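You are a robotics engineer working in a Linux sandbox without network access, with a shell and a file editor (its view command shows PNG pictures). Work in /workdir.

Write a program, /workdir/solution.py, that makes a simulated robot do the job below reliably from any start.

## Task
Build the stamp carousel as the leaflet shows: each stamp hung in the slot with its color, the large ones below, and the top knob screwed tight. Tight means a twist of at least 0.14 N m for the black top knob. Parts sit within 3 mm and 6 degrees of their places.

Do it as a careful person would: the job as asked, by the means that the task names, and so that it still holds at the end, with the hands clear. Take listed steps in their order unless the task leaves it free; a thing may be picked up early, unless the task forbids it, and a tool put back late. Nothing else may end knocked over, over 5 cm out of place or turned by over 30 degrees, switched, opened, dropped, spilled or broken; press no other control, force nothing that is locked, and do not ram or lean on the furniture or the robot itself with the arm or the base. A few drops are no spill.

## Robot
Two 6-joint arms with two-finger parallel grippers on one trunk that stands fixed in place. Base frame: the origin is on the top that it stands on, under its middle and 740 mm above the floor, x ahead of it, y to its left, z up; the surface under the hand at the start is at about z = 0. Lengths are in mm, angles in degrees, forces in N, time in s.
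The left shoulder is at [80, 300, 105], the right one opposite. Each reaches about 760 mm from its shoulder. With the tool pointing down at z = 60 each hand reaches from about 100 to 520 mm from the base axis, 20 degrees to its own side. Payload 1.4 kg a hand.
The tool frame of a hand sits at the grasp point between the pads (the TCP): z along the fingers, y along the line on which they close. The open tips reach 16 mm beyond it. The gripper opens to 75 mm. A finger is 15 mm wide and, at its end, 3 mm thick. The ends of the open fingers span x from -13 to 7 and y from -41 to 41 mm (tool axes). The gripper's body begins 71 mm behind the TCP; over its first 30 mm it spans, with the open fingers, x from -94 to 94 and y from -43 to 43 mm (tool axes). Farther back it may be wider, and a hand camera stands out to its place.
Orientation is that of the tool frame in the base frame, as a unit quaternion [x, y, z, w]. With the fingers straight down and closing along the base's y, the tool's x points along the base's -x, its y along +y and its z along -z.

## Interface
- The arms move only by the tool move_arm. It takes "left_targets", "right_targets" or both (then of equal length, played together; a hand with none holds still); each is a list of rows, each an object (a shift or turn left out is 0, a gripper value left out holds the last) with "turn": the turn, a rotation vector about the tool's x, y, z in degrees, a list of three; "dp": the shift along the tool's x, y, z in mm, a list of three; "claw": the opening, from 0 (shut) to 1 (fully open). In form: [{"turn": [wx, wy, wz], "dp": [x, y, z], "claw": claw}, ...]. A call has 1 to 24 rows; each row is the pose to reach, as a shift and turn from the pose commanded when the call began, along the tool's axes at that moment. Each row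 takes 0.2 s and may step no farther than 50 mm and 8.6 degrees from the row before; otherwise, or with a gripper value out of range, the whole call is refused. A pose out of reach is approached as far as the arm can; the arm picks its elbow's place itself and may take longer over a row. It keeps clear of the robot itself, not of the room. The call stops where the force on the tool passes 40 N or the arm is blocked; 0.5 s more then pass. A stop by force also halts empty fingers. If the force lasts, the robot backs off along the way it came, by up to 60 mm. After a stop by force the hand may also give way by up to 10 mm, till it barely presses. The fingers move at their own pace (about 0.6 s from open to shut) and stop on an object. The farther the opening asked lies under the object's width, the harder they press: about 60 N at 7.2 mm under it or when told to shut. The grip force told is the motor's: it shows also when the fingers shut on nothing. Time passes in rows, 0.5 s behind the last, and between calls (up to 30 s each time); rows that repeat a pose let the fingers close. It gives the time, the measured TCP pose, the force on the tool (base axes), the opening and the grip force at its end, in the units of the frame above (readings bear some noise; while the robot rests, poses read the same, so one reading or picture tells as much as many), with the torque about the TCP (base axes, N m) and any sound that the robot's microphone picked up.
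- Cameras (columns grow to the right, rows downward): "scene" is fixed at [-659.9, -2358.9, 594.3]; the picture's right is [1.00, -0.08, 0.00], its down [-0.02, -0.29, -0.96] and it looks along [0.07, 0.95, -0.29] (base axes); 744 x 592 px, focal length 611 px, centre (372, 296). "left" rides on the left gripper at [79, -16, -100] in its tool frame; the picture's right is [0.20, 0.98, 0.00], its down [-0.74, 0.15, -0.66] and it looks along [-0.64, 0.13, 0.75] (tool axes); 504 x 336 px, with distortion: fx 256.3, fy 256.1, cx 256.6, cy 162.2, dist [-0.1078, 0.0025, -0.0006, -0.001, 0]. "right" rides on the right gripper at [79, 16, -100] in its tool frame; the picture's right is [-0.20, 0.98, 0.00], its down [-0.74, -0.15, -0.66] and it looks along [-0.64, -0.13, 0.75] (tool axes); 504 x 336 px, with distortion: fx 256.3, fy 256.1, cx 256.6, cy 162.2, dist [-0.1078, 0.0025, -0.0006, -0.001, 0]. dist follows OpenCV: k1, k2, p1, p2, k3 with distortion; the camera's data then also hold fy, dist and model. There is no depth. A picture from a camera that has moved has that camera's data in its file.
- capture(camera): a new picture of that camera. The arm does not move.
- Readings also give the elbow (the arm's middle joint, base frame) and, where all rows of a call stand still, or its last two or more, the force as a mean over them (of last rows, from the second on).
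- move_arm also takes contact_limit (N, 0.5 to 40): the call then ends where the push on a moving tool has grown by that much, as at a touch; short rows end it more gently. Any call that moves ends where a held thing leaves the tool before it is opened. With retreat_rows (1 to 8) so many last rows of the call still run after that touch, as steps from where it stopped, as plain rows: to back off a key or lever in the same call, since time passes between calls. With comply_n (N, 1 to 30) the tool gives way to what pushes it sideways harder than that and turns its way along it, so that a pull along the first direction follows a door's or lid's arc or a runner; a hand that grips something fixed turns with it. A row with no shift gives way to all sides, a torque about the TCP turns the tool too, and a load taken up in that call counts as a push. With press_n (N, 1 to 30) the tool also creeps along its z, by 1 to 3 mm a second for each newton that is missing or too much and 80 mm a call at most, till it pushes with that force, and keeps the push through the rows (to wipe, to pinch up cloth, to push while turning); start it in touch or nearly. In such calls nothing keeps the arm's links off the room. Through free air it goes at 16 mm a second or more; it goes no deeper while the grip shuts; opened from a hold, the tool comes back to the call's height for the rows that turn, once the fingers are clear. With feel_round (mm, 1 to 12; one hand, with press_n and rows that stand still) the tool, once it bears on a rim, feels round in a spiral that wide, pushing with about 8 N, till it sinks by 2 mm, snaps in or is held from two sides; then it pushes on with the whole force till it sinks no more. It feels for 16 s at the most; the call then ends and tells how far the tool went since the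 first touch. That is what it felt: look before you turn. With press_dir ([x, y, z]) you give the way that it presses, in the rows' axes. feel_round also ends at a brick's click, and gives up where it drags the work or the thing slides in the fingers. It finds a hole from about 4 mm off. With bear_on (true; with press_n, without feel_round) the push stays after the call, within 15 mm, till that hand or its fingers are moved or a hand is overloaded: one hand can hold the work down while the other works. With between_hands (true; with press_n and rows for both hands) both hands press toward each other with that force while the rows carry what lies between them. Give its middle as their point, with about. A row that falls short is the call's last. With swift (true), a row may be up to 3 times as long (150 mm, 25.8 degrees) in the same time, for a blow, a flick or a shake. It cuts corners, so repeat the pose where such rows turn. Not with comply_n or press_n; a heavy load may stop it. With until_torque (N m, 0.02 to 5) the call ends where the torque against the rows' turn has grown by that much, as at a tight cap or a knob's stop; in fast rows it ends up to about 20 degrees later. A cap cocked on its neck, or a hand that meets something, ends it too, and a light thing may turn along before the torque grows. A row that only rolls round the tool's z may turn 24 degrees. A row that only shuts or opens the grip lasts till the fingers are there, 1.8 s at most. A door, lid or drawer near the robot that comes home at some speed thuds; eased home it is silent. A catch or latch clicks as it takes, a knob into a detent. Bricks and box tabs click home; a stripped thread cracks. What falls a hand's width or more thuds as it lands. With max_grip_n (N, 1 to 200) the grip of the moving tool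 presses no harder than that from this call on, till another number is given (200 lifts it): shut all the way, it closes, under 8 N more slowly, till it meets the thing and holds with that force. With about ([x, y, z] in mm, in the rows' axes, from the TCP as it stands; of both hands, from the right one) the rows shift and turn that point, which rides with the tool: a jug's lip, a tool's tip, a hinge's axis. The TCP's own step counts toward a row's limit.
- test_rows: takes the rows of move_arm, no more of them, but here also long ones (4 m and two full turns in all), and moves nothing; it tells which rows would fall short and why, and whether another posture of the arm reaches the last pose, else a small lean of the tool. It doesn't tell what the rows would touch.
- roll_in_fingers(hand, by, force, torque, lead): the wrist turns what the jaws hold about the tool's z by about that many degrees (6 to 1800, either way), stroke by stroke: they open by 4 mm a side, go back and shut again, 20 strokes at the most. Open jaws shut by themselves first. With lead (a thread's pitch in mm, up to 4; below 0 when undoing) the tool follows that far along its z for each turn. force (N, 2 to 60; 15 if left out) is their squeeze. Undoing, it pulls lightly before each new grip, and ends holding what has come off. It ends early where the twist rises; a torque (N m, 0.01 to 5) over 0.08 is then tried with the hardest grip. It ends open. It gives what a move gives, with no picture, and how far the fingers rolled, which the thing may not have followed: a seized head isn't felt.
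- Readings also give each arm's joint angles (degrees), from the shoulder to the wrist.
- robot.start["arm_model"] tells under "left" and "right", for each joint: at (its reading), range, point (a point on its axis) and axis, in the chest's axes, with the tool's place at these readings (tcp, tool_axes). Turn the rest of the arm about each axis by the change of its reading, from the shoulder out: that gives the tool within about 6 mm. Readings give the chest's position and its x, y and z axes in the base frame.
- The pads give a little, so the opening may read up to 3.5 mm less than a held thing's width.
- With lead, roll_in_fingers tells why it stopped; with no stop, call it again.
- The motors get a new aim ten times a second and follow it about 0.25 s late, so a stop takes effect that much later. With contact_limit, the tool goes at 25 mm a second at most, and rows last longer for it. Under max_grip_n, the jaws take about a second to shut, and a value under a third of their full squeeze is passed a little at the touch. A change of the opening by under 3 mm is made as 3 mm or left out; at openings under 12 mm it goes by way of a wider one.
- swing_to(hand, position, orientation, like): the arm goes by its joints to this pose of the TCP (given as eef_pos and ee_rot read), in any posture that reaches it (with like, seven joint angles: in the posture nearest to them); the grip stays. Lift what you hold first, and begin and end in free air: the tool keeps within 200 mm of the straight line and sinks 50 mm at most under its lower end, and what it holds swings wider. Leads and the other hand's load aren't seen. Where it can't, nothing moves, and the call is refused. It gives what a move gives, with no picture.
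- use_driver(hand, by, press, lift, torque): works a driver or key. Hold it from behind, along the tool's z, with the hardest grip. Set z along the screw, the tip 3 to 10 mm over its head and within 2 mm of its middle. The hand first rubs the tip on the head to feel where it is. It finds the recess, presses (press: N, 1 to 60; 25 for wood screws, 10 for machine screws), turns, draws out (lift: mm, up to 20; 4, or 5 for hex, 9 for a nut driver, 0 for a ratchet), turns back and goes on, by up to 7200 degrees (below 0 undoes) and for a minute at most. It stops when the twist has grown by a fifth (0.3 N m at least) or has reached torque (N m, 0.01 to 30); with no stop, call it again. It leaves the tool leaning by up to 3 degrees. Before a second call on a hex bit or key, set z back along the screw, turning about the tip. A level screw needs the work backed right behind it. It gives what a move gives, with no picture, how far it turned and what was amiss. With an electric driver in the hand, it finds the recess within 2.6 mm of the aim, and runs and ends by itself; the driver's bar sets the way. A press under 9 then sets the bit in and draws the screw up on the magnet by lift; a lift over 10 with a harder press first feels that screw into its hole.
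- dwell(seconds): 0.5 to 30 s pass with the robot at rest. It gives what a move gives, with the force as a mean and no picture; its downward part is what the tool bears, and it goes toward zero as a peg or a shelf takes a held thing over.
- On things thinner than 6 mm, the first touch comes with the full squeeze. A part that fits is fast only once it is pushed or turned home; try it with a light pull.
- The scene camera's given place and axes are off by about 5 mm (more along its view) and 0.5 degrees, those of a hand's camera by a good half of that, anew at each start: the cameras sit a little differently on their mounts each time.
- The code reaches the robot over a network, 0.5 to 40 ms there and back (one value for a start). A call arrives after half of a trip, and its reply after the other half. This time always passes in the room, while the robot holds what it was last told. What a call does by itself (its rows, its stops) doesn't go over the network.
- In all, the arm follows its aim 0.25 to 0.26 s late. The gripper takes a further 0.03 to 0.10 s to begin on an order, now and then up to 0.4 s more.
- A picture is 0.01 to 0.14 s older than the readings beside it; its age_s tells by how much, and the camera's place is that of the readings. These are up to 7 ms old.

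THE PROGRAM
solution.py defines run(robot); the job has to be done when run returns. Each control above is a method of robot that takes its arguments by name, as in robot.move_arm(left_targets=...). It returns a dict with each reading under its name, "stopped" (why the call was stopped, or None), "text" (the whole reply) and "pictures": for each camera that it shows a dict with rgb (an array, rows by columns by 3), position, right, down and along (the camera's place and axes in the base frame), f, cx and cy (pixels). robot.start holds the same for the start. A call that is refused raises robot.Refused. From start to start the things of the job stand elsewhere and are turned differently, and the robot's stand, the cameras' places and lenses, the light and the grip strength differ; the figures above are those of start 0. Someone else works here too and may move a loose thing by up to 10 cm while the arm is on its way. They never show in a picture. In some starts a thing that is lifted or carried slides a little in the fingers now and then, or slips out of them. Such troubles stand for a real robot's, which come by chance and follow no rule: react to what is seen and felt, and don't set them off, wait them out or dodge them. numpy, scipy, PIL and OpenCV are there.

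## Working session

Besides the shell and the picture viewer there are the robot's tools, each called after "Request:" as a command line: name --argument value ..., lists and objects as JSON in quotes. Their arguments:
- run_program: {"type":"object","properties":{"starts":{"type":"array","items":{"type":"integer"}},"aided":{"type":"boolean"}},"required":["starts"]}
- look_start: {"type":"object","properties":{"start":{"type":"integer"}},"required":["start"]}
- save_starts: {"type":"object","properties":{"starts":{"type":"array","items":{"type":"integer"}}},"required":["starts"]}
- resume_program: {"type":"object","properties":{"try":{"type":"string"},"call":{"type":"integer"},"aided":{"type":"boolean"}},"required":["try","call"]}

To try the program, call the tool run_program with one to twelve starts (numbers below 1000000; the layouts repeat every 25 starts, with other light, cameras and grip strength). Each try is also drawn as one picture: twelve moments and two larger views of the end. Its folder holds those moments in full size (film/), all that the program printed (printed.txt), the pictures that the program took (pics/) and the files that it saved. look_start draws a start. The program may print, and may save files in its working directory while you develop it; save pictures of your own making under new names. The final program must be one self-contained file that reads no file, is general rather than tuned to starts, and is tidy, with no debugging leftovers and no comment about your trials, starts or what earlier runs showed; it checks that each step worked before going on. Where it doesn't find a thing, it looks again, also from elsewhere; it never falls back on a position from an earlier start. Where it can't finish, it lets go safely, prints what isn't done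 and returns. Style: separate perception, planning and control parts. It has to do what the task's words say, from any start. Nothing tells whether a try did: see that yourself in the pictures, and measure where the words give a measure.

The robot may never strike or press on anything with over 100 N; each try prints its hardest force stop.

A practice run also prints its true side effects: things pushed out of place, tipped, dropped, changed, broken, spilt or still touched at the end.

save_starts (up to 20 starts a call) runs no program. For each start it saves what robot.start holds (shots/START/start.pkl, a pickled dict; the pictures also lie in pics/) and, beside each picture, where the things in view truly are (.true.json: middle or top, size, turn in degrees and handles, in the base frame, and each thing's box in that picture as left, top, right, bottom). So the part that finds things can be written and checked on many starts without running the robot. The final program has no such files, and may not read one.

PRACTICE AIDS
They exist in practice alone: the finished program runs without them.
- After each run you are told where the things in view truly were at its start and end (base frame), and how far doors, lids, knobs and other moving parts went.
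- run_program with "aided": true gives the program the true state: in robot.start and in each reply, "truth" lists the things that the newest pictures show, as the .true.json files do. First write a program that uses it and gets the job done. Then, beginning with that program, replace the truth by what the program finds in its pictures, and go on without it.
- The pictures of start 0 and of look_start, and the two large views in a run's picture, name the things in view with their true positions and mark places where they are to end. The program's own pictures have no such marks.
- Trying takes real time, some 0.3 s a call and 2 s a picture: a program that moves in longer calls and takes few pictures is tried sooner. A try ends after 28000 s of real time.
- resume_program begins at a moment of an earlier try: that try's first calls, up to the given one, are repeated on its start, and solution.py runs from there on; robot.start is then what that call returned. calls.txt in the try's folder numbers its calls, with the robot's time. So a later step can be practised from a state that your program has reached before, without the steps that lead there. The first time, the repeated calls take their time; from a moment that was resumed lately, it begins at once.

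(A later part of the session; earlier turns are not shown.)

```bash
cd /workdir; cat src/l_skills.py
```

```text
# ======================================================================================
# Control: what the hands can do. Each skill checks its result and raises Trouble otherwise.
# ======================================================================================

class Hands:
    """Moving, looking, taking and leaving."""

    def __init__(self, robot):
        self.robot, self.scene = robot, Scene()
        self.arms = {hand: Arm(robot, hand, model) for hand, model in self.scene.map.models.items()}
        self.planner, self.active = Planner(self.scene, self.arms), None

    def look(self, arm, reply=None):
        picture = (reply or self.robot.capture(camera=arm.hand))["pictures"][arm.hand]
        return View(picture, arm.model, arm.joints, arm.sense, arm.opening)

    def drive(self, arm, joints, end):
        if arm is not self.active:
            self.active = arm
            arm.synchronize()
        route = self.planner.route(arm, joints) if joint_room(joints) > 0.5 else None
        if route is None:
            raise Trouble("no clear way")
        arm.follow(route, end=end)

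    def park(self, arm):
        if abs(arm.joints - parked(arm.hand)).max() > 6:
            self.drive(arm, parked(arm.hand), "roughly")

    def travel(self, arm, tool, end="rest"):
        """Brings the tool to a pose through free air, with the other arm out of the way."""
        self.park(next(other for other in self.arms.values() if other is not arm))
        self.planner.last = (arm.hand, tool)
        self.drive(arm, arm.model.joints(tool), end)

    def look_from(self, hand, tool):
        self.arms[hand].grip(SHUT)
        self.travel(self.arms[hand], tool, "roughly")
        return self.look(self.arms[hand])

    def look_closely(self, point, facing=None):
        """A close picture of a point, each time from another side."""
        view = self.look_from(*self.planner.close_look(point, facing))
        self.planner.shun()
        return view

    def has_hold(self, arm, part):
        return abs(arm.opening - GRIPS[part.kind].width) < 3.5

    def close_on(self, arm, part, pose):
        """Grips the part that is at this pose."""
        grip = GRIPS[part.kind]
        arm.grip(0, grip.force)
        if not self.has_hold(arm, part):
            arm.grip(grip.narrow_opening)
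            raise Trouble(f"the fingers missed the {part}")
        offset = inverse(arm.pose) @ pose
        part.place = Attached(arm, shifted(offset, apply(offset, [grip.height * UP])[0] * [0, -1, 0]))
        part.fitted, arm.friction.payload = False, grip.weight

    def look_at_held(self, arm, part, shape=None):
        """A picture in which the part's seat in the fingers has been measured anew."""
        view = self.look(arm)
        if not self.has_hold(arm, part):
            raise Trouble(f"the {part} left the fingers")
        self.scene.measure_held(view, part, shape)
        return view

    def release(self, arm, opening):
        self.scene.settle(self.scene.held_by(arm))
        arm.friction.payload = 0.0
        arm.grip(opening)

    def notice_loss(self, arm):
        """Tells whether the arm has just lost what it held."""
        part = self.scene.held_by(arm)
        if part and not self.has_hold(arm, part):
            self.release(arm, GRIPS[part.kind].narrow_opening)
            return True
        return False

    @contextmanager
    def way_out(self, arm, *poses):
        """Leaves a narrow place through these poses if something goes wrong in it."""
        try:
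            yield
        except Trouble:
            if self.notice_loss(arm):
                poses = [shifted(arm.pose, max(poses[-1][2, 3] - arm.pose[2, 3], 15) * UP)]
            arm.slide(*poses, end="roughly")
            raise

    def look_down_way(self, arm, tool, way):
        """Looks at the table under the tool's pose from as high on the way up as shows it."""
        slant, rise = WAYS[way][:2]
        poses = lifted(tool, slant, np.linspace(rise, min(rise, 27), 4))
        sights = apply(inverse(poses @ arm.model.mount), [tool[:3, 3] * [1, 1, 0]])[:, 0]
        arm.slide(poses[np.argmax(np.r_[-sights[:-1, 1] < 0.56 * sights[:-1, 2], True])], speed=20)
        return self.look(arm)

    def confirm(self, view, part):
        """The pose of a resting part in this picture; if it is not there, it is sought in it."""
        self.scene.review(view, skip=part)
        pose = self.scene.measure(view, part)
        if pose is None:
            part.lost = not self.scene.refind([view], part, 125, 0.66)
            raise Trouble(f"the {part} is not where it was")
        return pose

    def take(self, step):
        arm, part = self.arms[step.hand], step.part
        slant, rise = WAYS[step.way][:2]
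        arm.grip(GRIPS[part.kind].opening)
        self.travel(arm, lifted(step.pose @ step.grasp, slant, rise), "roughly")
        pose = self.confirm(self.look_down_way(arm, step.pose @ step.grasp, step.way), part)
        if gap(pose, step.pose)[1] > 25:
            raise Trouble(f"the {part} faces another way")
        tool = pose @ step.grasp
        with self.way_out(arm, lifted(tool, slant, rise)):
            arm.slide(lifted(tool, slant, min(rise, 20)), tool)
            if gap(arm.pose, tool)[0] > 2:
                arm.slide(tool)
            if gap(arm.pose, tool)[0] > 4.5:
                raise Trouble(f"the fingers did not get round the {part}")
            self.close_on(arm, part, pose)
            arm.slide(lifted(tool, slant, rise), speed=16, end="roughly")
        self.look_at_held(arm, part)

    def leave(self, step):
        arm, part = self.arms[step.hand], step.part
        slant, rise = WAYS[step.way][:2]
        self.travel(arm, lifted(step.pose @ step.grasp, slant, rise), "roughly")
        self.scene.review(self.look_at_held(arm, part))
        if self.scene.is_taken(step.pose[:3, 3], room=part.shape.radius + 4):
            raise Trouble("the place is not free")
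        tool = min((step.pose @ turn @ inverse(part.place.offset) for turn in standing(0, 0, 0, [0, 180])),
                   key=lambda tool: gap(tool, arm.pose)[1])
        with self.way_out(arm, lifted(tool, slant, rise)):
            arm.slide(lifted(tool, slant, rise), lifted(tool, slant, 8), speed=16, end="roughly")
            arm.slide(shifted(tool, -2 * UP), speed=4, end="touch")
            if part.pose[2, 3] > step.pose[2, 3] + 3:
                raise Trouble(f"the {part} did not come down to the table")
            self.release(arm, GRIPS[part.kind].opening)
            self.confirm(self.look_down_way(arm, tool, step.way), part)
        arm.slide(lifted(tool, slant, rise), speed=20, end="roughly")


class Fitter(Hands):
    """Putting parts on the post, hanging stamps and screwing the knob."""

    def __init__(self, robot):
        super().__init__(robot)
        self.post_shifts = {hand: np.zeros(2) for hand in SIDES}

    def feel_for_post(self, arm, part, tool_at):
        """Taps the part on the post's tip, each time where the post is likeliest, until it slips on."""
        spots = self.scene.pose[:2, 3] + self.post_shifts[arm.hand] + table_grid((-9, 9.1), (-9, 9.1), 0.5)[..., :2]
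        odds = (1 + np.sum((spots - spots.mean((0, 1))) ** 2, -1) / 5) ** -1.5
        for attempt in range(40):
            spot = spots[least(-cv2.GaussianBlur(odds, (0, 0), 2))]
            arm.slide(tool_at(spot, POST_TOP + 8), tool_at(spot, POST_TOP + 3), speed=5)
            tried = part.pose[:2, 3]
            arm.slide(tool_at(spot, POST_TOP - 9), speed=2.5, end="push")
            if part.pose[2, 3] < POST_TOP - 1.2 and self.is_caught(arm, part):
                self.post_shifts[arm.hand] = part.pose[:2, 3] - self.scene.pose[:2, 3]
                return part.pose[:2, 3]
            odds *= 1 - 0.85 * np.exp(-(np.linalg.norm(spots - tried, axis=-1) / 1.6) ** 4)
            arm.slide(tool_at(spot, POST_TOP + 8), speed=5, end="touch")
            self.look_at_held(arm, part)
        raise Trouble(f"the {part} did not go on the post")

    def is_caught(self, arm, part):
        """Whether the post keeps the part from being moved sideways."""
        middle, reached = arm.pose, []
        for shift in (6, -6):
            arm.slide(middle @ standing(0, shift), speed=4, end="push")
            reached.append(part.pose[:3, 3])
        arm.slide(shifted(middle, np.mean(reached, 0) - (middle @ part.place.offset)[:3, 3]), speed=4, end="touch")
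        return np.linalg.norm(reached[0] - reached[1]) < 6

    def thread(self, step):
        arm, part, yaw, lowest = self.arms[step.hand], step.part, yaw_of(step.pose), step.pose[2, 3]

        def tool_at(spot, height):
            return standing(*spot, height, yaw) @ inverse(part.place.offset)

        self.travel(arm, tool_at(self.scene.pose[:2, 3], POST_HOVER))
        self.look_at_held(arm, part)
        above = arm.pose
        with self.way_out(arm, above):
            post = self.feel_for_post(arm, part, tool_at)
            if part.kind == "knob":
                self.screw(arm, part, post, part.pose[2, 3], -55, 5)
                above = shifted(arm.pose, 25 * UP)
            else:
                for height in np.linspace(POST_TOP - 16, lowest - 1, int((POST_TOP - lowest) / 45) + 2):
                    arm.slide(tool_at(post, height), speed=7, end="touch")
                    post = (post + part.pose[:2, 3]) / 2
                    if part.pose[2, 3] > height + 12:
                        break
                self.look_at_held(arm, part)
                if part.pose[2, 3] > min(lowest + 15, POST_TOP - 8):
                    raise Trouble(f"the {part} sticks on the post")
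            self.release(arm, GRIPS[part.kind].opening)
            if part.kind not in WHEELS:
                part.fitted = self.scene.measure_threaded(self.look(arm), part)
        arm.slide(above, speed=20, end="roughly")

    def inspect(self, part):
        """Looks whether a part that was let go on the post sits at its place."""
        for attempt in range(3):
            view = self.look_closely(part.centre)
            part.fitted = (self.scene.measure_wheel if part.kind in WHEELS else self.scene.measure_threaded)(view, part)
            if part.fitted:
                return
        part.lost = True
        raise Trouble(f"the {part} is not on the post")

    def slot_tool(self, stamp, out, up):
        """The tool's pose at which the held stamp is that far out of its slot and above its seat."""
        return self.scene.seat_of(stamp, out, up) @ inverse(stamp.place.offset)

    def look_at_slot(self, arm, stamp, out, up):
        """The twist from its seat to the stamp that is held about there, as a new picture shows them."""
        wheel = self.scene.wheel_for(stamp)
        view = self.look_at_held(arm, stamp, hung_shape(wheel.kind, out, up))
        if not self.scene.measure_wheel(view, wheel) and out > 0:
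            raise Trouble("the wheel is not to be seen")
        return self.scene.miss_of(stamp)

    def hang(self, step):
        arm = self.arms[step.hand]
        self.travel(arm, self.slot_tool(step.part, *SLOT_HOVER), "roughly")
        self.insert(arm, step.part)

    def insert(self, arm, stamp):
        """Lines a held stamp up at the mouth of its slot, where all of it can be seen, and hangs it."""
        play = neck_play(self.scene.wheel_for(stamp).kind)
        with self.way_out(arm, self.slot_tool(stamp, *SLOT_HOVER)):
            for attempt in range(4):
                arm.slide(self.slot_tool(stamp, SLOT_MOUTH, play))
                miss = self.look_at_slot(arm, stamp, SLOT_MOUTH, play)
                if abs(miss[0]) > 25 or abs(miss[5]) > 30:
                    raise Trouble(f"the slot of the {stamp} is elsewhere")
                if abs(miss[0]) < 4 and abs(miss[5]) < 8:
                    break
        with self.way_out(arm, self.slot_tool(stamp, SLOT_MOUTH, play), self.slot_tool(stamp, *SLOT_HOVER)):
            arm.slide(*(self.slot_tool(stamp, *where) for where in ((SLOT_MOUTH - 8, play), (5, play), SLOT_END)),
                      speed=5, end="touch")
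        self.seat(arm, stamp)

    def seat(self, arm, stamp):
        """Sets down a stamp that is held over the end of its slot, and looks how it hangs."""
        play = neck_play(self.scene.wheel_for(stamp).kind)
        with self.way_out(arm, *(self.slot_tool(stamp, *where) for where in ((5, play), (SLOT_MOUTH, play), SLOT_HOVER))):
            miss = self.look_at_slot(arm, stamp, *SLOT_END)
            if abs(miss[0]) > 5 or abs(miss[1]) > 9:
                raise Trouble(f"the {stamp} is not in its slot")
            arm.slide(self.slot_tool(stamp, SLOT_END[0], 3), self.slot_tool(stamp, SLOT_END[0], 0), speed=3, end="touch")
        self.release(arm, GRIPS[stamp.kind].narrow_opening)
        arm.slide(shifted(arm.pose, 28 * UP), end="roughly")
        try:
            view = self.look_from(*self.planner.side_look(stamp))
        except Trouble:
            view = self.look(arm)
        self.check_hung(view, stamp)

    def check_hung(self, view, stamp):
        """Tells whether the picture shows a stamp in its slot, and notes if it hangs well there."""
        seen = self.scene.measure_wheel(view, self.scene.wheel_for(stamp)) and self.scene.measure_hung(view, stamp)
        miss = self.scene.miss_of(stamp)
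        stamp.fitted = seen and max(-miss[1] / 1.9, abs(miss[5]) / 3.6) < 1 + 0.15 * stamp.reseated
        return seen

    def turn(self, step):
        """Takes hold of a hanging stamp, leads the wheel round by it, and hangs it anew."""
        arm, stamp, wheel = self.arms[step.hand], step.part, self.scene.wheel_for(step.part)

        def grasp():
            return frame(self.scene.seat_of(stamp)[:3, :3], stamp.pose[:3, 3]) @ step.grasp

        arm.grip(GRIPS[stamp.kind].narrow_opening)
        self.travel(arm, shifted(grasp(), 28 * UP))
        if not self.check_hung(self.look(arm), stamp):
            stamp.lost = not any(self.check_hung(self.look_closely(stamp.centre), stamp) for attempt in range(2))
            raise Trouble(f"the {stamp} was not to be seen in its slot")
        if stamp.fitted and not step.angle:
            return
        stamp.reseated += not step.angle
        with self.way_out(arm, shifted(grasp(), 28 * UP)):
            arm.slide(shifted(grasp(), 20 * UP), grasp())
            self.close_on(arm, stamp, stamp.pose)
        turns = standing(0, 0, 0, np.linspace(0, step.angle, int(abs(step.angle) / 5) + 1))
        start = inverse(self.scene.pose) @ self.slot_tool(stamp, 0, neck_play(wheel.kind) - 2)
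        try:
            arm.slide(*self.scene.pose @ turns @ start, speed=10, end="touch")
        finally:
            turned_by = heading(stamp.centre - self.scene.pose[:3, 3]) - self.planner.slot_heading(stamp)
            wheel.place.offset = standing(0, 0, 0, turned_by) @ wheel.place.offset
            free = self.planner.has_passage(arm.hand, wheel, self.planner.slot_heading(stamp))
            (self.insert if free else self.seat)(arm, stamp)

    def screw(self, arm, knob, axis, height, angle, pace):
        """Turns the held knob about the post, pace degrees a row; tells the angle made and if it resisted."""
        start, before = inverse(knob.place.offset), yaw_of(knob.pose)
        angles = np.linspace(0, angle, int(abs(angle) / pace) + 2)[1:]
        poses = standing(*axis, height - 1 + PITCH * angles / 360, before + angles) @ start
        try:
            arm.push_through(arm.joints_along(poses), until_torque=0.17)
            resisted = False
        except Stopped:
            resisted = True
        return wrap(yaw_of(knob.pose) - before), resisted

    def twist_harder(self, arm, knob, idle):
        """Leans on the knob in small steps; tells the torque beyond that of turning it freely."""
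        start, torque = knob.pose, 0.0
        for angle in np.arange(1.5, 16, 1.5):
            arm.push_through(arm.joints_along((start @ standing(0, 0, 0, -angle) @ inverse(knob.place.offset))[None]))
            torque = max(torque, arm.torque - idle)
            if torque > 0.25:
                break
        return torque

    def tighten(self, knob):
        """Screws the knob down stroke by stroke until it resists with more than the torque asked for."""
        step, grip = self.planner.stroke(knob), GRIPS["knob"]
        if step.cost == np.inf:
            raise Trouble("no hand can turn the knob")
        arm, idle = self.arms[step.hand], []
        arm.grip(grip.narrow_opening)
        self.travel(arm, shifted(standing(*knob.pose[:3, 3]) @ step.grasp, 28 * UP), "roughly")
        arm.slide(standing(*knob.pose[:3, 3]) @ step.grasp)
        while not knob.tight and len(idle) < 70:
            with self.way_out(arm, shifted(arm.pose, 28 * UP)):
                if not self.scene.measure_threaded(self.look(arm), knob):
                    knob.fitted = False
                    raise Trouble("the knob is not to be seen")
                pose = standing(*knob.pose[:3, 3])
                arm.slide(pose @ step.grasp)
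                self.close_on(arm, knob, pose)
                try:
                    pace = 7 if pose[2, 3] > SEATS["knob"] + 3 else 3
                    angle, resisted = self.screw(arm, knob, pose[:2, 3], pose[2, 3], step.angle, pace)
                    if resisted and self.has_hold(arm, knob):
                        torque = self.twist_harder(arm, knob, np.median(idle or [0.14]))
                        knob.tight = torque > 0.19 and pose[2, 3] < SEATS["knob"] + 3
                    idle.append(arm.torque if not resisted else np.median(idle or [0.14]))
                    arm.relax()
                finally:
                    self.release(arm, grip.narrow_opening)
                    knob.fitted = True
            if not knob.tight:
                arm.slide(*pose @ standing(0, 0, 0, np.linspace(angle, 0, 12)) @ step.grasp, speed=38)
        arm.slide(shifted(arm.pose, 28 * UP), end="roughly")
```

```bash
cd /workdir; cat src/f_scene.py; cat dev/tail.py; cat dev/body.py; cat dev/ed.py
```

```text
# ======================================================================================
# Perception: what is known of the parts, kept up to date with every picture
# ======================================================================================

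class Part:
    """A part of the kit. label is the evidence that a stamp's label is on its -y side."""

    def __init__(self, kind, place):
        self.kind, self.shape, self.place = kind, SHAPES[kind], place
        self.color, self.dots, self.label = None, None, 0.0
        self.fitted, self.tight, self.lost, self.abandoned = kind == "foot", False, False, False
        self.inspected = self.reseated = 0

    def __str__(self):
        return self.kind.replace(" ", f" {self.color} ") if self.color else self.kind

    @property
    def pose(self):
        return self.place.pose

    @property
    def centre(self):
        return apply(self.pose, [self.shape.middle * UP])[0]

    @property
    def hulls(self):
        pose = self.pose
        return [apply(pose, points) for points in self.shape.bulk]

    @property
    def resting(self):
        return isinstance(self.place, Place) and not self.lost

    @property
    def lying(self):
        return self.resting and lean_of(self.pose) > 45

    def distance(self, points):
        """How far the points are beside the part, seen from above."""
        x, y, radius = column(np.concatenate(self.hulls))[:3]
        return np.linalg.norm(points[..., :2] - [x, y], axis=-1) - radius

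    def note_label(self, evidence):
        """Adds evidence, and turns the stamp's frame round if the label is on the other side."""
        self.label += evidence
        if self.label < 0:
            self.label, half_turn = -self.label, standing(0, 0, 0, 180)
            if isinstance(self.place, Place):
                self.place.rest = self.place.rest @ half_turn
            else:
                self.place.offset = self.place.offset @ half_turn


class Scene:
    """The parts that were found. Its pose is that of the post, on which the carousel is built."""

    TABLE = (-30, 620)

    def __init__(self):
        self.map, self.parts = Map(), []

    def all_of(self, kind):
        return [part for part in self.parts if part.kind == kind]

    def one(self, kind):
        return next(iter(self.all_of(kind)), None)

    def held_by(self, arm):
        return next((part for part in self.parts if getattr(part.place, "base", None) is arm), None)

    def missing(self):
        return [kind for kind, count in COUNTS.items() if len(self.all_of(kind)) < count]

    @property
    def pose(self):
        return standing(*self.one("foot").pose[:2, 3])

    def wheel_for(self, stamp):
        return next(self.one(wheel) for wheel in CARRIES if CARRIES[wheel] == stamp.kind)

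    def seat_of(self, stamp, out=0.0, up=0.0):
        """The pose of a stamp in the slot of its color."""
        wheel = self.wheel_for(stamp)
        return wheel.pose @ slot_pose(wheel.kind, wheel.dots.index(stamp.color) * 360 / len(wheel.dots), out, up)

    def miss_of(self, stamp):
        """The twist from its seat to a stamp, taken at its head: x runs along the rim, y toward the post."""
        head = standing(0, 0, STAMPS[stamp.kind][3])
        return to_twist(inverse(self.seat_of(stamp) @ head) @ stamp.pose @ head)

    def settle(self, part):
        """Notes where a part that leaves the fingers will come to rest."""
        pose = part.pose
        on_post = inverse(self.pose) @ pose
        if part.kind in SEATS and np.linalg.norm(on_post[:2, 3]) < 8 and pose[2, 3] < POST_TOP + 3:
            height = np.clip(pose[2, 3], SEATS["knob"], KNOB_START) if part.kind == "knob" else SEATS[part.kind]
            part.place = Attached(self, standing(0, 0, height, yaw_of(on_post)))
        elif part.kind in STAMPS and self.wheel_for(part).fitted and np.linalg.norm(self.miss_of(part)[:3]) < 18:
            part.place = Attached(self.wheel_for(part), inverse(self.wheel_for(part).pose) @ self.seat_of(part))
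        else:
            rest = min(rests_of(part.kind), key=lambda rest: np.linalg.norm(rest[2, :3] - pose[2, :3]))
            part.place, part.lost = Place(pose, rest), pose[2, 3] > rest[2, 3] + 5

    def unblocked(self, view, pose, middle, ignore=()):
        """The view without the parts that may hide one at this pose."""
        camera, hulls = view.pose, []
        reach = np.linalg.norm(pose[:2, 3] - camera[:2, 3])
        height = apply(pose, [middle * UP])[0, 2]
        for part in self.parts:
            if part not in ignore and not part.lost:
                nearer = np.linalg.norm(part.pose[:2, 3] - camera[:2, 3]) < reach - 5
                hulls += [hull for hull in part.hulls
                          if hull[:, 2].min() > height - 1.5 or (nearer and hull[:, 2].max() > pose[2, 3] + 6)]
        return view.without([apply(inverse(camera), hull) for hull in hulls])

    def view_of(self, view, part):
        return self.unblocked(view, part.pose, part.shape.middle, [part])

    @staticmethod
    def best_views(views, point, count):
        merits = np.array([sight_quality(view, view.pose[None], point[None], 12)[0, 0]
                           / np.linalg.norm(view.pose[:3, 3] - point) for view in views])
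        return [views[index] for index in np.argsort(-merits)[:count] if merits[index] > 3e-4]

    def sight(self, view, part, slack=3.0):
        """Fits a resting part near its place in one picture, and keeps a good fit for the map."""
        pose = inverse(view.pose) @ part.pose
        middle = apply(pose, [part.shape.middle * UP])[0]
        if not 30 < middle[2] < 700 or np.any(abs(view.project(middle) - view.centre) > 0.6 * view.size):
            return None
        view = self.view_of(view, part)
        wide = np.clip(slack * view.focal[0] / middle[2], 3, 10)
        fit = fit_shape(view, part.shape, pose, (slack, slack, 1.2, 0.6, 0.6, 5), (wide, 0.7 * wide, 3, 2, 1.5),
                        pivot=inverse(part.place.rest))
        if fit.samples < 25:
            return None
        if fit.support > 0.66:
            self.map.sightings.append(Sighting(view, fit, part.place))
            if part.kind in STAMPS:
                part.note_label(label_evidence(view, part.kind, view.pose @ fit.pose, part.shape))
        return fit

    def find_wheels(self, views):
        """Wheels show their whole pose in one picture, so the arms are first calibrated on them."""
        grid = table_grid(self.TABLE, (-750, 1100), 5)
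        for view, kind in itertools.product(views, WHEELS):
            fit = find_wheel(view, kind, grid)
            if fit and all(wheel.resting and wheel.dots is None for wheel in self.all_of(kind)):
                if not self.one(kind):
                    self.parts.append(Part(kind, Place(view.pose @ fit.pose)))
                wheel = self.one(kind)
                turn = yaw_of(wheel.pose) - yaw_of(view.pose @ fit.pose)
                pose = fit.pose @ standing(0, 0, 0, turn - wrap(turn, 360 / WHEELS[kind][1]))
                fit = fit_shape(view, wheel.shape, pose, (15, 15, 25, 4, 4, 6), (2, 1.5))
                self.map.sightings.append(Sighting(view, fit, wheel.place))
        self.map.adjust((300, 100, 30, 10, 3, 3))

    def is_taken(self, point, ignore=None, room=6.0):
        return any(part.distance(point) < room for part in self.parts if part.resting and part is not ignore)

    def candidates(self, views, kind, grid, count, ignore=None, rest=np.eye(4)):
        """The likeliest places of such a part that no other part explains, with their scores."""
        middle = apply(rest, [SHAPES[kind].middle * UP])[0, 2]
        spots = blob_spots(views, grid, middle, 75 if kind == "foot" else 20)
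        found = []
        for spot in itertools.islice((spot for spot in spots if not self.is_taken(spot, ignore)), count):
            best = [self.unblocked(view, standing(*spot), middle, [ignore])
                    for view in self.best_views(views, spot + middle * UP, 3)]
            if best:
                found.append((*trial(best, kind, spot, rest), kind))
        return found

    def discover(self, views, kinds, stretch, least):
        """Adds the missing parts of these kinds that can be found on this stretch of the table.
        Returns the other places at which one may be, the likeliest first."""
        views = [view for view in views if self.map.knows(view.model)]
        grid = table_grid((self.TABLE[0], self.pose[0, 3] + 205) if self.one("foot") else self.TABLE, stretch, 3)
        count = 8 + sum(COUNTS[kind] - len(self.all_of(kind)) for kind in kinds)
        found = [one for kind in kinds if kind in self.missing() for one in self.candidates(views, kind, grid, count)]
        found, new = sorted(found, key=lambda one: -one[0]), []
        for score, place, kind in found:
            if score > least and kind in self.missing() and not self.is_taken(place.pose[:3, 3]):
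                new.append(Part(kind, place))
                self.parts.append(new[-1])
        for view, part in itertools.product(views, new):
            self.sight(view, part, 4)
        self.map.adjust((10, 3))
        leads = [place.pose[:3, 3] for score, place, kind in found if kind in self.missing()]
        return [lead for lead in leads if not self.is_taken(lead)]

    def read_colors(self, views):
        """Names the colors of the stamps and dots that have none yet."""
        for kind in STAMPS:
            new = [stamp for stamp in self.all_of(kind) if not stamp.color]
            free = [name for name in PALETTES[kind] if all(stamp.color != name for stamp in self.all_of(kind))]
            colors = [median_color([handle_color(self.view_of(view, stamp), kind, stamp.pose)
                                    for view in self.best_views(views, stamp.centre, 5)]) for stamp in new]
            for stamp, name in zip(new, name_colors(colors, free) if new else ()):
                stamp.color = name
        for wheel in (part for part in self.parts if part.kind in WHEELS and not part.dots):
            colors = np.array([dot_colors(self.view_of(view, wheel), wheel.kind, wheel.pose)
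                               for view in self.best_views(views, wheel.centre, 7)])
            wheel.dots = name_colors([median_color(dot) for dot in np.swapaxes(colors, 0, 1)], PALETTES[wheel.kind])

    def review(self, view, skip=None):
        """Checks the resting parts against a new picture, and follows those that were moved."""
        fits = {part: self.sight(view, part) for part in self.parts if part.resting and part is not skip}
        self.map.adjust()
        for part, fit in fits.items():
            if fit and fit.support < 0.42 and fit.samples > 40 and (part.color or part.dots or part.kind not in PALETTES):
                self.refind([view], part, 125, 0.7)

    @staticmethod
    def by_dots(view, wheel, pose):
        """The wheel's pose, turned by whole slots so that the dots' colors are in their places."""
        slots = len(wheel.dots)
        distances = color_distances(dot_colors(view, wheel.kind, pose), wheel.dots)
        shift = np.argmin([np.trace(np.roll(distances, -shift, 0)) + 1.2 * (shift > 0) for shift in range(slots)])
        return pose @ standing(0, 0, 0, shift * 360 / slots)

    def refind(self, views, part, reach, least):
        """Looks for a part up to reach from where it was; tells whether it was found."""
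        x, y = part.pose[:2, 3]
        if part.kind in WHEELS:
            grid = table_grid((x - reach - 110, x + reach + 110), (y - reach - 110, y + reach + 110), 5)
            fits = [(view, find_wheel(view, part.kind, grid)) for view in views]
            found = [(fit.support, Place(self.by_dots(view, part, view.pose @ fit.pose))) for view, fit in fits if fit]
        else:
            grid = table_grid((x - reach, x + reach), (y - reach, y + reach), 3)
            found = [one[:2] for rest in rests_of(part.kind)[::2]
                     for one in self.candidates(views, part.kind, grid, int(reach / 20), part, rest)]
        for score, place in sorted(found, key=lambda one: -one[0]):
            if part.color:
                color = median_color([handle_color(view, part.kind, place.pose) for view in views])
                score *= color_distances([color], [part.color])[0, 0] < 0.3
            if score > least:
                part.place, part.lost, part.label = place, False, 0.0
                for view in views:
                    self.sight(view, part)
                self.map.adjust()
                return True
        return False

    def check_yaw(self, view, stamp):
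        """Turns a standing stamp on the map if a close picture shows its block clearly better that way."""
        view, pose = self.view_of(view, stamp), inverse(view.pose) @ stamp.pose
        fits = [fit_shape(view, stamp.shape, pose @ turn, (4, 4, 1.2, 0.6, 0.6, 8), (8, 5, 3, 2, 1.5))
                for turn in standing(0, 0, 0, [0, 20, -20, 40, -40, 60, -60, 80, -80])]
        best = max(fits, key=lambda fit: fit.support)
        if best.support > max(0.66, fits[0].support + 0.03) and gap(fits[0].pose, best.pose)[1] > 5:
            stamp.place = Place(view.pose @ best.pose)
            stamp.label *= gap(pose, best.pose)[1] < 40

    def measure(self, view, part):
        """The pose of a resting part as this picture shows it, if it is near its place."""
        if part.kind in STAMPS and not part.lying:
            self.check_yaw(view, part)
        rest, fit = part.place.rest, self.sight(view, part, 4)
        if not fit or fit.support < 0.55:
            return None
        level = view.pose @ fit.pose @ inverse(rest)
        return standing(*level[:3, 3], yaw_of(level)) @ part.place.rest

    def measure_held(self, view, part, shape=None):
        """Corrects how the part sits in the fingers; tells whether the picture shows it there.
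        It can slide, pitch and spin between the jaws, but hardly move across them."""
        shape, hold, back = shape or CLOSE_SHAPES[part.kind], part.place.offset, inverse(view.model.mount)
        tool, stamp = inverse(hold), part.kind in STAMPS
        pivot = standing(0, 0, (tool @ [0, 0, 7, 1])[2], heading(tool[:3, 1]) - 90)
        if stamp:
            view = self.unblocked(view, part.pose, shape.middle, [part, self.wheel_for(part)])
        plain = not stamp or shows_block(view, shape, back @ hold)
        slack, enough = ((2, 0.8, 2, 1, 4, 7), 0.8) if plain else ((1.5, 0.8, 1.5, 0.5, 1, 0.1), 0.6)
        slips = [frame(rot(1, pitch), slide * UP) for pitch, slide in ((0, 0), (8, 0), (-8, 0), (0, -5), (16, -2), (-16, -2))]
        slips += list(standing(0, 0, 0, [16, -16, 34, -34, 56, -56, 80, -80])) * (stamp and plain)
        best = fit_near(view, shape, back @ hold, slack, pivot, slips, enough)
        if best.merit < 0.5:
            return False
        part.place.offset = inverse(back) @ best.pose
        if stamp:
            part.label *= gap(hold, part.place.offset)[1] < 40
            part.note_label(label_evidence(view, part.kind, view.pose @ best.pose, shape))
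        return True

    def measure_wheel(self, view, wheel):
        """Corrects the pose of a wheel on the post; tells whether the picture shows it there."""
        view, back = self.view_of(view, wheel), inverse(view.pose)
        level = self.pose @ standing(0, 0, SEATS[wheel.kind], yaw_of(wheel.pose))
        best = best_fit((fit_shape(view, wheel.shape, back @ level @ standing(0, 0, 0, turn), (2, 2, 1.5, 1, 1, 8),
                                   (8, 5, 3, 2, 1.5), back @ level) for turn in (0, 7, -7, 14, -14, 21, -21, 28)), 0.8)
        if best.merit < 0.62 or best.samples < 50:
            return False
        wheel.place.offset = inverse(self.pose) @ self.by_dots(view, wheel, view.pose @ best.pose)
        return True

    def measure_hung(self, view, stamp):
        """Corrects how a stamp hangs in its slot; tells whether the picture shows it there."""
        wheel, seat = self.wheel_for(stamp), self.seat_of(stamp)
        view = self.unblocked(view, seat, stamp.shape.middle, [stamp, wheel])
        shape, pose = hung_shape(wheel.kind), inverse(view.pose) @ seat @ standing(0, 0, 0, self.miss_of(stamp)[5])
        plain = shows_block(view, shape, pose)
        slips = [*standing(0, [0, -5, -10]), *standing(0, 0, 0, [12, -12, 26, -26, 45, -45] * plain)]
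        best = fit_near(view, shape, pose, (1, 3, 0.4, 1, 1, 7 if plain else 0.1), standing(0, 0, shape.middle), slips, 0.78)
        if best.merit < 0.48:
            return False
        stamp.place, stamp.lost = Attached(wheel, inverse(wheel.pose) @ view.pose @ best.pose), False
        return True

    def measure_threaded(self, view, part):
        """Corrects the pose of a part on the post; tells whether the picture shows it at its place."""
        fit = fit_shape(self.view_of(view, part), part.shape, inverse(view.pose) @ part.pose, (1, 1, 4, 1, 1, 3),
                        (8, 5, 3, 2, 1.5))
        x, y, z = (inverse(self.pose) @ view.pose @ fit.pose)[:3, 3]
        seated = fit.support > 0.5 and -4.5 < z - SEATS[part.kind] < (12 if part.kind == "knob" else 4.5)
        if seated:
            part.place.offset = standing(x, y, z)
        return seated


# ---- development tail ----
import pickle as _pk, time as _tm, os as _os, sys as _sys
np.set_printoptions(precision=1, suppress=True, linewidth=170)
class _Rec:
    def __init__(s, robot): s._r = robot; s.start = robot.start; s.Refused = robot.Refused; s.n = 0; s.pics = 0; s.clock = 0; s.truth = {}; s.pairs = {}
    def __getattr__(s, n):
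        if n.startswith('__'): raise AttributeError(n)
        def f(**k):
            r = getattr(s._r, n)(**k); s.n += 1; s.pics += n == 'capture'; s.clock = r.get('clock', s.clock)
            now = {t['name']: t for t in r.get('truth') or []}; s.truth.update(now)
            for name, t in now.items():
                w = now.get(name.split()[0] + ' stamp wheel')
                if w and name.endswith('stamp'): s.pairs[name] = (t, w)
            if r.get('stopped'): _log('   STOP', r['stopped'][:150])
            snd = {x: r[x] for x in r if 'sound' in x or 'heard' in x}
            if snd: _log('   SOUND', snd)
            return r
        return f
    def __getstate__(s): return {}
_R = None; _F = open('trace.txt', 'w')
def _log(*a): print(f'[{_R.n} p{_R.pics} {_R.clock:.0f}s]', *a, file=_F, flush=True)
def _wrap(cls, name, pre=None, post=None):
    f = getattr(cls, name)
    def g(s, *a, **k):
        if pre: pre(s, *a, **k)
        r = f(s, *a, **k)
        if post: post(r, s, *a, **k)
        return r
    setattr(cls, name, g)
def _tilt(g): return np.arctan2(-g[2, 0], -g[2, 2]) / RAD
def _state(job):
    lenses, job.lenses = job.lenses, {h: copy.copy(v) for h, v in job.lenses.items()}
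    for v in job.lenses.values(): v.rgb = v.light = None
    _os.makedirs('st', exist_ok=True); _pk.dump(job, open(f'st/{_R.n}.pkl', 'wb')); job.lenses = lenses
_wrap(Job, 'advance', lambda s, *a: _state(s)); _wrap(Job, 'tighten', lambda s, *a: _state(s))
_wrap(Job, 'perform', lambda s, st: _log(st.action.upper(), st.hand, st.part, f'cost {st.cost:.1f}', '' if st.grasp is None else f'tilt {_tilt(st.grasp):.0f} way {st.way} ang {st.angle}', '' if st.pose is None else st.pose[:3, 3]))
_wrap(Job, 'look_round', None, lambda r, s, v: _log('round', len(v), s.planner.hands, [(str(p), p.pose[:2, 3]) for p in s.scene.parts]))
_wrap(Planner, 'side_look', None, lambda r, s, p: _log('  side look', r[0], f'tilt {_tilt(r[1]):.0f} aside {wrap(heading(-r[1][:3, 2]) - s.slot_heading(p)):.0f}'))
_wrap(Job, 'look_closely', lambda s, p, f=None: _log('  close look', p))
_wrap(Job, 'survey', None, lambda r, s, v: _log('SURVEY', *[f'{p}{p.pose[:2, 3].round()}{yaw_of(p.pose):.0f}/{p.label:.1f}' for p in s.scene.parts], s.scene.missing()))
for _n in ('read_label', 'search', 'inspect'): _wrap(Job, _n, lambda s, p, _n=_n: _log(_n.upper(), p))
_wrap(Job, 'close_on', None, lambda r, s, a, p, pose: _log('  width', a.opening))
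_wrap(Job, 'look_at_slot', None, lambda r, s, a, p, *o: _log('  slot', r))
_wrap(Job, 'is_caught', lambda s, a, p: _log('  tapped in', p.pose[:3, 3] - s.scene.pose[:3, 3]), lambda r, s, a, p: _log('  caught', r, p.pose[:3, 3] - s.scene.pose[:3, 3]))
_wrap(Job, 'screw', None, lambda r, s, a, k, *x: _log('  screw', r, k.pose[:3, 3] - s.scene.pose[:3, 3], a.torque))
_wrap(Job, 'twist_harder', None, lambda r, s, a, k, idle: _log('  twist', r, idle))
_wrap(Job, 'release', lambda s, a, o: _log('  release at', s.scene.held_by(a).pose[:3, 3] - s.scene.pose[:3, 3]))
_wrap(Planner, 'shun', lambda s: _sys.exc_info()[1] and _log('  TROUBLE', _sys.exc_info()[1]))
_fits = []
_fs = fit_shape
def fit_shape(*a, **k):
    r = _fs(*a, **k); _fits.append(r); del _fits[:-20]; return r
def _best(): return f'sup {max((f.support for f in _fits), default=0):.2f} n {_fits[-1].samples if _fits else 0} x{len(_fits)}'
def _held(s, v, p, *a): _fits.clear(); s._o = p.place.offset
_wrap(Scene, 'measure_held', _held, lambda r, s, v, p, *a: _log('  held', r, _best(), to_twist(inverse(s._o) @ p.place.offset), f'label {p.label:.1f}', _err(p)))
_wrap(Scene, 'measure', lambda *a: _fits.clear(), lambda r, s, v, p: _log('  seen', _best(), r is not None and to_twist(inverse(p.pose) @ r), f'label {p.label:.1f}'))
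_wrap(Scene, 'measure_wheel', _held, lambda r, s, v, p: _log('  wheel', r, _best(), p.place.offset[:3, 3], f'yaw {yaw_of(p.pose):.1f} lean {lean_of(p.pose):.1f}'))
_wrap(Scene, 'measure_hung', lambda *a: _fits.clear(), lambda r, s, v, p: _log('  hung', r, _best(), s.miss_of(p), _hungerr(s, p)))
_wrap(Scene, 'measure_threaded', lambda *a: _fits.clear(), lambda r, s, v, p: _log('  threaded', r, _best(), p.place.offset[:3, 3]))
_wrap(Scene, 'refind', lambda s, v, p, *a: setattr(s, '_p', p.pose), lambda r, s, v, p, *a: _log('  refind', p, a, r, (p.pose - s._p)[:2, 3], f'{wrap(yaw_of(p.pose) - yaw_of(s._p)):.0f} label {p.label:.1f} lean {lean_of(p.pose):.0f}', (_true(p) or {}).get('tilt')))
_wrap(Scene, 'discover', None, lambda r, s, v, kinds, st, least: len(kinds) > 1 and _log('  discover', len(v), least, s.missing(), [x[:2].round() for x in r[:3]]))
def _true(p):
    n = {'large wheel': 'large stamp wheel', 'small wheel': 'small stamp wheel'}.get(p.kind, str(p))
    return _R.truth.get(n) or next((t for k, t in _R.truth.items() if all(w in k for w in str(p).split())), None)
def _slid(r, a, *poses, speed=10, end='rest'):
    if VERBOSE:
        job = _JOB[0]; p = job.scene.held_by(a)
        _log('     slide', end, 'miss', (a.pose - poses[-1])[:3, 3], 'part', p and (p.pose - job.scene.pose)[:3, 3], 'strain', a.strain)
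_wrap(Arm, 'slide', None, _slid)
_JOB = []
_wrap(Job, "build", lambda s: _JOB.append(s))
def _halt(s, *a):
    if UNTIL and _R.n > UNTIL: raise SystemExit
_wrap(Job, 'advance', _halt)
VERBOSE = _os.path.exists('/workdir/dev/VERBOSE'); UNTIL = int(open('/workdir/dev/UNTIL').read()) if _os.path.exists('/workdir/dev/UNTIL') else 0
def _err(p):
    t = _true(p)
    return f"yawerr {wrap(yaw_of(p.pose) - t['yaw']):.0f} lean {lean_of(p.pose):.0f}/{t['tilt']}" if t and p.kind in STAMPS else ''
def _hungerr(s, p):
    t, w = _true(p), _true(s.wheel_for(p))
    if not (t and w): return ''
    d = np.subtract(t['centre'], w['centre']); n = WHEELS[s.wheel_for(p).kind]
    return f"TRUE yaw {wrap(t['yaw'] - 90 - w['yaw'], 360 / n[1]):.0f} out {np.hypot(*d[:2]) - n[0] + SEAT_INSET:.1f}"
_REC = []
_DROPS = open('/workdir/dev/DROP').read().split(',') if _os.path.exists('/workdir/dev/DROP') else []
def _drop(r, s, st):
    k = next((d for d in _DROPS if d.strip() in str(st.part)), None)
    if k and lean_of(st.pose) < 45:
        _DROPS.remove(k); a = s.arms[st.hand]; rng = np.random.default_rng(_R.n)
        try: a.slide(a.pose @ frame(rot(0, rng.uniform(-20, 20)) @ rot(1, rng.choice([-15, 20]))))
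        except Trouble: pass
        _log('DROP', st.part); s.release(a, 50); raise Trouble('dropped')
_wrap(Job, 'take', None, _drop)
def _verdict(job):
    T = dict(_R.truth); T.update({t['name']: t for t in _R.capture(camera='scene').get('truth') or []}); out = []
    if not T: return
    base = T['large stamp wheel']['centre']
    for n, z in (('long wooden sleeve', 50.5), ('large stamp wheel', 98), ('short wooden sleeve', 135.5), ('small stamp wheel', 173), ('brass collar', 192), ('black top knob', 211.5)):
        if n not in T: out.append('?' + n); continue
        d = np.subtract(T[n]['centre'], [*base[:2], z])
        if np.linalg.norm(d) > 2.5: out.append(f'!{n} {d}')
    for p in job.scene.parts:
        if p.kind in STAMPS:
            if str(p) not in _R.pairs: out.append('?' + str(p)); continue
            t, tw = _R.pairs[str(p)]; n = WHEELS[job.scene.wheel_for(p).kind]
            d = np.subtract(t['centre'], tw['centre']); a = heading(d) - tw['yaw']; a -= wrap(a, 360 / n[1])
            y = wrap(t['yaw'] - 90 - tw['yaw'] - a); o = np.hypot(*d[:2]) - n[0] + SEAT_INSET
            out.append(('!' + str(p) + ' ' if abs(y) > 6 or abs(o) > 3 else '') + f"{y:.0f}/{o:.1f}/{p.color[:2]}{a % 360 * n[1] / 360:.0f}")
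    print('VERDICT', ' '.join(out))
_wrap(Job, 'finish', None, lambda r, s: _verdict(s))
def _look(r, s, arm, reply=None): r.index = _R.pics if reply is None else 0; r.opening = arm.opening; r.truth = dict(_R.truth); _pk.dump((r.index, arm.hand, r.joints, r.sense, r.opening, r.truth), open('views.pkl', 'ab'))
_wrap(Hands, 'look', None, _look)
def _record(name):
    def pre(s, v, p, *a):
        kept, s.map.sightings = s.map.sightings, []
        shapes = [q.shape for q in s.parts]
        for q in s.parts: q.shape = None
        with open('rec.pkl', 'ab') as f: _pk.dump((name, v.index, v.model.hand, v.joints, v.sense, v.opening, s, s.parts.index(p), bool(a and a[0]), v.truth), f)
        s.map.sightings = kept
        for q, sh in zip(s.parts, shapes): q.shape = sh
    _wrap(Scene, name, pre)
for _n in ('measure_held', 'measure_wheel', 'measure_hung', 'measure', 'measure_threaded'): _record(_n)
_run = run
def run(robot):
    global _R
    _R = _Rec(robot); t0 = _tm.time()
    try:
        if RESUME:
            job = _pk.load(open(RESUME, 'rb')); job.robot = _R; _R.n = int(_os.path.basename(RESUME)[:-4])
            for a in job.arms.values(): a.robot = _R
            job.__dict__.setdefault('active', None); job.planner.__dict__.setdefault('wanted', None); _JOB.append(job)
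            Job.begin = lambda s: None
            if not job.scene.one('large wheel').resting: Job.make_room = lambda s: None
            try: job.build()
            except (Unfinished, Trouble) as reason: print(f"Stopping: {reason}.")
            job.finish()
        else: _run(_R)
    except SystemExit: pass
    except Exception:
        import traceback; open('crash.txt', 'w').write(traceback.format_exc()); print('CRASH', *traceback.format_exc().splitlines()[-4:])
    finally: print(f'calls {_R.n} pics {_R.pics} clock {_R.clock:.0f} real {_tm.time() - t0:.0f} cpu {_tm.process_time():.0f}')
import sys, pickle
sys.path.insert(0, '/workdir/dev')
from sol import *
def run(robot):
    rng = np.random.default_rng(0); out = []
    for hand in ('left', 'right'):
        arm = Arm(robot, hand, ArmModel(hand)); arm.synchronize()
        n = 0
        while n < (700 if hand == 'left' else 150):
            a = rng.uniform(-140, 140); r = rng.uniform(50, 190); z = rng.choice([rng.uniform(0, 20), rng.uniform(20, 200)])
            tool = tool_pose(direction(a) * r + z * UP, rng.uniform(0, 360), rng.uniform(-45, 60))
            hover = shifted(tool, direction(a) * 110)
            q = solve_joints(between(hover, tool, np.linspace(0, 1, 8)))
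            if joint_room(q).min() < 3: continue
            room = own_room(q, hand_balls(hand, 46))
            if not (room[0] > 30 and room[-1] < 10): continue
            n += 1
            rows = np.vstack([np.linspace(arm.command, q[0], 8)[1:], q[-1:]])
            arm.claw = [46 / 75, 0.04, 1.0][n % 3 if n > 400 else 0]
            try: rep = robot.test_rows(**arm._rows(rows))
            except robot.Refused as e: rep = {'text': 'REFUSED ' + str(e)}
            if n < 4: print(rep['text'][:400], [k for k in rep])
            out.append((hand, hover, tool, arm.claw, rep['text']))
    pickle.dump(out, open('/workdir/dev/body.pkl', 'wb'))
import glob
def sub(old,new,count=1):
    hits=[f for f in sorted(glob.glob('/workdir/src/*.py'))+['/workdir/dev/tail.py'] if old in open(f).read()]
    n=sum(open(f).read().count(old) for f in hits)
    if n==0 or (count and n!=count): print('!! FAILED',n,repr(old[:70])); return
    for f in hits:
        s=open(f).read(); open(f,'w').write(s.replace(old,new))
```

```bash
cd /workdir; grep -n "STOP" runs/034_start204/trace.txt | head -5; grep -n "STOP" runs/034_start20[35]/trace.txt | head -30; awk -F'[][ ]' '$2>=365 && $2<=400' runs/034_start204/trace.txt | cut -c1-200; ls runs/034_start204 | head -20
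```

```text
549:[1078 p210 2119s]    STOP stopped in row 6 (right hand): the torque grew by the amount asked; the commanded pose is now the measured one
runs/034_start203/trace.txt:458:[805 p184 1600s]    STOP stopped in row 10 (right hand): the force on the tool passed its limit at 40 N (the readings are from after the stop) (hand on the robot's body); the 
runs/034_start205/trace.txt:513:[958 p204 1876s]    STOP stopped in row 3 (right hand): the torque grew by the amount asked; the commanded pose is now the measured one
[365 p93 761s]   release at [-32.1 -60.   45.7]
[367 p93 763s]   side look right tilt 42 aside -12
[370 p94 769s]   wheel True sup 0.94 n 126 x1 [-1.5 -0.5 82.1] yaw 152.5 lean 0.5
[370 p94 769s]   hung True sup 0.92 n 212 x1 [ 0.4  1.3  0.2 -0.6  0.1 -0.6] TRUE yaw -1 out -0.7
[370 p94 769s] TAKE right large orange stamp cost 1.8 tilt 33 way 3 ang 0.0 [152.7 268.1   0. ]
[375 p95 778s]   seen sup 0.82 n 110 x10 [ 1.2  0.2  0.5  0.   0.  -1.4] label 0.3
[378 p95 785s]   TROUBLE row 12 (row 12: the arm would meet the other arm; short by 6.0 mm and 0.0 degrees)
[378 p95 785s] TAKE right large orange stamp cost 1.8 tilt 33 way 3 ang 0.0 [152.8 268.1   0. ]
[382 p96 788s]   seen sup 0.79 n 109 x10 [0.9 1.4 0.4 0.  0.  2.3] label 0.3
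[385 p96 795s]   TROUBLE row 13 (row 13: the arm would meet the other arm; short by 8.0 mm and 0.0 degrees)
[385 p96 795s] TAKE right large orange stamp cost 1.8 tilt 33 way 3 ang 0.0 [152.8 268.1   0. ]
[389 p97 799s]   seen sup 0.86 n 110 x10 [ 1.   0.7 -0.1  0.   0.   0.1] label 0.3
[392 p97 806s]   TROUBLE row 12 (row 12: the arm would meet the other arm; short by 6.0 mm and 0.0 degrees)
[392 p97 806s] TAKE right large orange stamp cost 1.8 tilt 33 way 3 ang 0.0 [152.7 268.2   0. ]
[396 p98 809s]   seen sup 0.94 n 110 x10 [ 1.  -1.8 -0.3  0.   0.  -1.6] label 0.3
[399 p98 816s]   TROUBLE row 13 (row 13: the arm would meet the other arm; short by 9.0 mm and 0.0 degrees)
[399 p98 816s] TAKE right large orange stamp cost 1.8 tilt 33 way 3 ang 0.0 [152.6 268.2   0. ]
calls.txt
film
film.png
pics
printed.txt
rec.pkl
solution.py
st
trace.txt
views.pkl
```

```bash
cd /workdir; cat dev/p2.py; cat dev/h2.py; cat dev/s1.py
```

```text
from p1 import *
def tilt_of(g): return np.arctan2(-g[2,0],-g[2,2])/RAD
def sim(S,verbose=False):
    A={h:FakeArm(h,S.map.models[h]) for h in SIDES}; P=Planner(S,A); log=[]; t0=time.time()
    def travel(a,tool,op):
        for o in A.values():
            if o is not a and abs(o.joints-parked(o.hand)).max()>3:
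                if P.route(o,parked(o.hand)) is None: log.append('NOPARK')
                o.joints=parked(o.hand)
        q=a.model.joints(tool); a.opening=op
        t=time.time(); r=P.route(a,q)
        if r is None: log.append(f'NOROUTE{a.joints.round()}{q.round()}')
        elif len(r)>1.5*len(joint_line(a.joints,q)) or time.time()-t>.7: log.append(f'<{len(r)}/{len(joint_line(a.joints,q))} {time.time()-t:.1f}s>')
        a.joints=q; P.last=(a.hand,tool)
    def do(st,wheel=None):
        if st.cost==np.inf: log.append('STUCK'); raise StopIteration
        a=A[st.hand]; p=st.part; g=GRIPS[p.kind]
        log.append(f"{st.action[:2]}{st.hand[0].upper()}{st.cost:.1f}"+(f"[{str(p)[:9]} t{tilt_of(st.grasp):.0f}"+(f" w{st.way}" if st.way else '')+"]" if st.action=='take' else ''))
        if st.action=='take':
            travel(a,lifted(p.pose@st.grasp,*WAYS[st.way][:2]),g.opening); p.place=Attached(a,inverse(st.grasp)); a.opening=g.width
        elif st.action=='table':
            travel(a,lifted(st.pose@st.grasp,*WAYS[st.way][:2]),g.width); p.place=Place(st.pose); log[-1]+='RELAY'
        elif st.action=='post':
            travel(a,S.pose@standing(0,0,POST_HOVER,yaw_of(st.pose))@st.grasp,g.width); p.place=Attached(S,standing(0,0,SEATS[p.kind],yaw_of(st.pose))); p.fitted=True; a.opening=g.opening
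            if st.pose[2,3]>SEATS[p.kind]+1: log[-1]+=f"drop{st.pose[2,3]-SEATS[p.kind]:.0f}"
        elif st.action=='slot':
            an=P.notch(wheel,p)*15; travel(a,wheel.pose@slot_pose(wheel.kind,an,*SLOT_HOVER)@st.grasp,g.width); p.place=Attached(wheel,slot_pose(wheel.kind,an)); p.fitted=True
            a.joints=a.model.joints(shifted(p.pose@st.grasp,28*UP)); a.opening=g.narrow_opening
        elif st.action=='turn':
            travel(a,shifted(p.pose@st.grasp,28*UP),g.narrow_opening); wheel.place.offset=wheel.place.offset@standing(0,0,0,st.angle); a.joints=a.model.joints(shifted(p.pose@st.grasp,28*UP)); log[-1]+=f'TURN{st.angle}'
        if st.action in('slot','turn'):
            try:
                h,t=P.side_look(p); cam=(t@A[h].model.mount)[:3,3]-p.pose[:3,3]-9*UP; SL.append(f"{'' if h==a.hand else h[0]}{wrap(heading(cam)-P.slot_heading(p)):.0f}/{np.arcsin(unit(cam)[2])/RAD:.0f}/{np.linalg.norm(cam):.0f}"); travel(A[h],t,SHUT)
            except Trouble: SL.append(f'NONE{P.slot_heading(p):.0f}')
    SL=[]
    try:
        for k in SEATS:
            p=S.one(k)
            if p is None: continue
            if k=='large wheel':
                for o in S.parts:
                    while o is not p and not o.fitted and (not o.resting or P.in_the_way(o)): log.append('CLEAR'); do(P.clear_away([o]))
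            while not p.fitted and len(log)<120: do(P.thread([p]))
            if k in CARRIES:
                while (left:=[s for s in S.all_of(CARRIES[k]) if not s.fitted]) and len(log)<120: do(P.hang(left),p)
        st=P.stroke(S.one('knob')); log.append(f'stroke {st.hand} {st.cost:.1f} {st.angle} t{tilt_of(st.grasp):.0f}')
    except StopIteration: pass
    print(f'{time.time()-t0:.0f}s',P.hands,' '.join(log if os.environ.get('V') else [l for l in log if l[:2] in('NO','ST')]+[f"turns {sum('TURN' in l for l in log)} relays {sum('RELAY' in l for l in log)}"]), '|', *SL)
def fresh(s):
    if os.path.exists(f'/tmp/scene{s}.pkl'): S=pickle.load(open(f'/tmp/scene{s}.pkl','rb'))
    else: S=pickle.load(open(min(glob.glob(sorted(glob.glob(f'/workdir/runs/*_start{s}/st'))[-1]+'/*'),key=lambda f:int(f.split('/')[-1][:-4])),'rb')).scene
    for p in S.parts: p.__dict__={**Part(p.kind,p.place).__dict__,**{k:v for k,v in p.__dict__.items() if k in('color','dots','label')}}
    return S
if __name__=='__main__':
    for s in map(int,sys.argv[1:]):
        print(s,end=' '); sim(fresh(s))
from lib import *
import collections
for run in sys.argv[1:]:
    ser = collections.defaultdict(list); last = {}
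    for r in records(run):
        T = r['truth']
        for n, t in T.items():
            if not n.endswith('stamp'): continue
            w = T.get(n.split()[0] + ' stamp wheel')
            if not w or w['centre'][2] < 90: continue
            R = WHEELS[n.split()[0] + ' wheel']; d = np.subtract(t['centre'], w['centre']); o = np.hypot(*d[:2]) - R[0] + 18
            a = wrap(heading(d) - w['yaw'], 360 / R[1])
            if abs(o) > 7 or abs(d[2] + 21) > 4.5 or abs(a) > 3: continue
            ser[n].append((r['index'], wrap(t['yaw'] - 90 - w['yaw'], 360 / R[1]), o, w['tilt']))
    print(run)
    for n, s in ser.items():
        s = np.array(s); parts = np.array_split(s, 9)
        print(f'{n[:10]:10}', ' '.join(f'{p[0,0]:.0f}:{np.median(p[:,1]):.0f}/{np.median(p[:,2]):.1f}' for p in parts if len(p)))
import re, sys, glob, collections
import numpy as np
for d in [x for r in sys.argv[1:] for x in sorted(glob.glob(f'/workdir/runs/{r}_*'))]:
    ev = collections.defaultdict(list); cur = None
    for l in open(d + '/trace.txt'):
        m = re.search(r'\] (TAKE|SLOT|TURN|TABLE|POST) (\w+) (\w+ \w+ stamp)?.*tilt (-?\d+) way \d ang (-?[\d.]+)', l)
        if m: cur = m.group(3); act = m.group(1); ev[cur].append(f'| {act[:2]}{m.group(2)[0]}' + (f' t{m.group(4)}' if act != 'TAKE' else '') + (f' a{m.group(5)}' if act == 'TURN' else '')); continue
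        if not cur: continue
        if m := re.search(r'held (\w+).* n (\d+).*yawerr (-?\d+)', l): ev[cur].append(f'e{m.group(3)}' + ('?' if m.group(1) == 'False' else ''))
        elif m := re.search(r'slot \[(.*)\]', l): v = np.array(m.group(1).split(), float); ev[cur].append(f's{v[5]:.0f}') if abs(v[1]) < 15 else 0
        elif m := re.search(r'hung .*n (\d+) x\d+ \[(.*)\] TRUE yaw (-?\d+) out (-?[\d.]+)', l): v = np.array(m.group(2).split(), float); ev[cur].append(f'H[{m.group(3)} {m.group(4)}/{-v[1]:.1f}]')
    print(d)
    for k, v in ev.items():
        if k: print(f'{k[:10]:10}', ' '.join(v))
```

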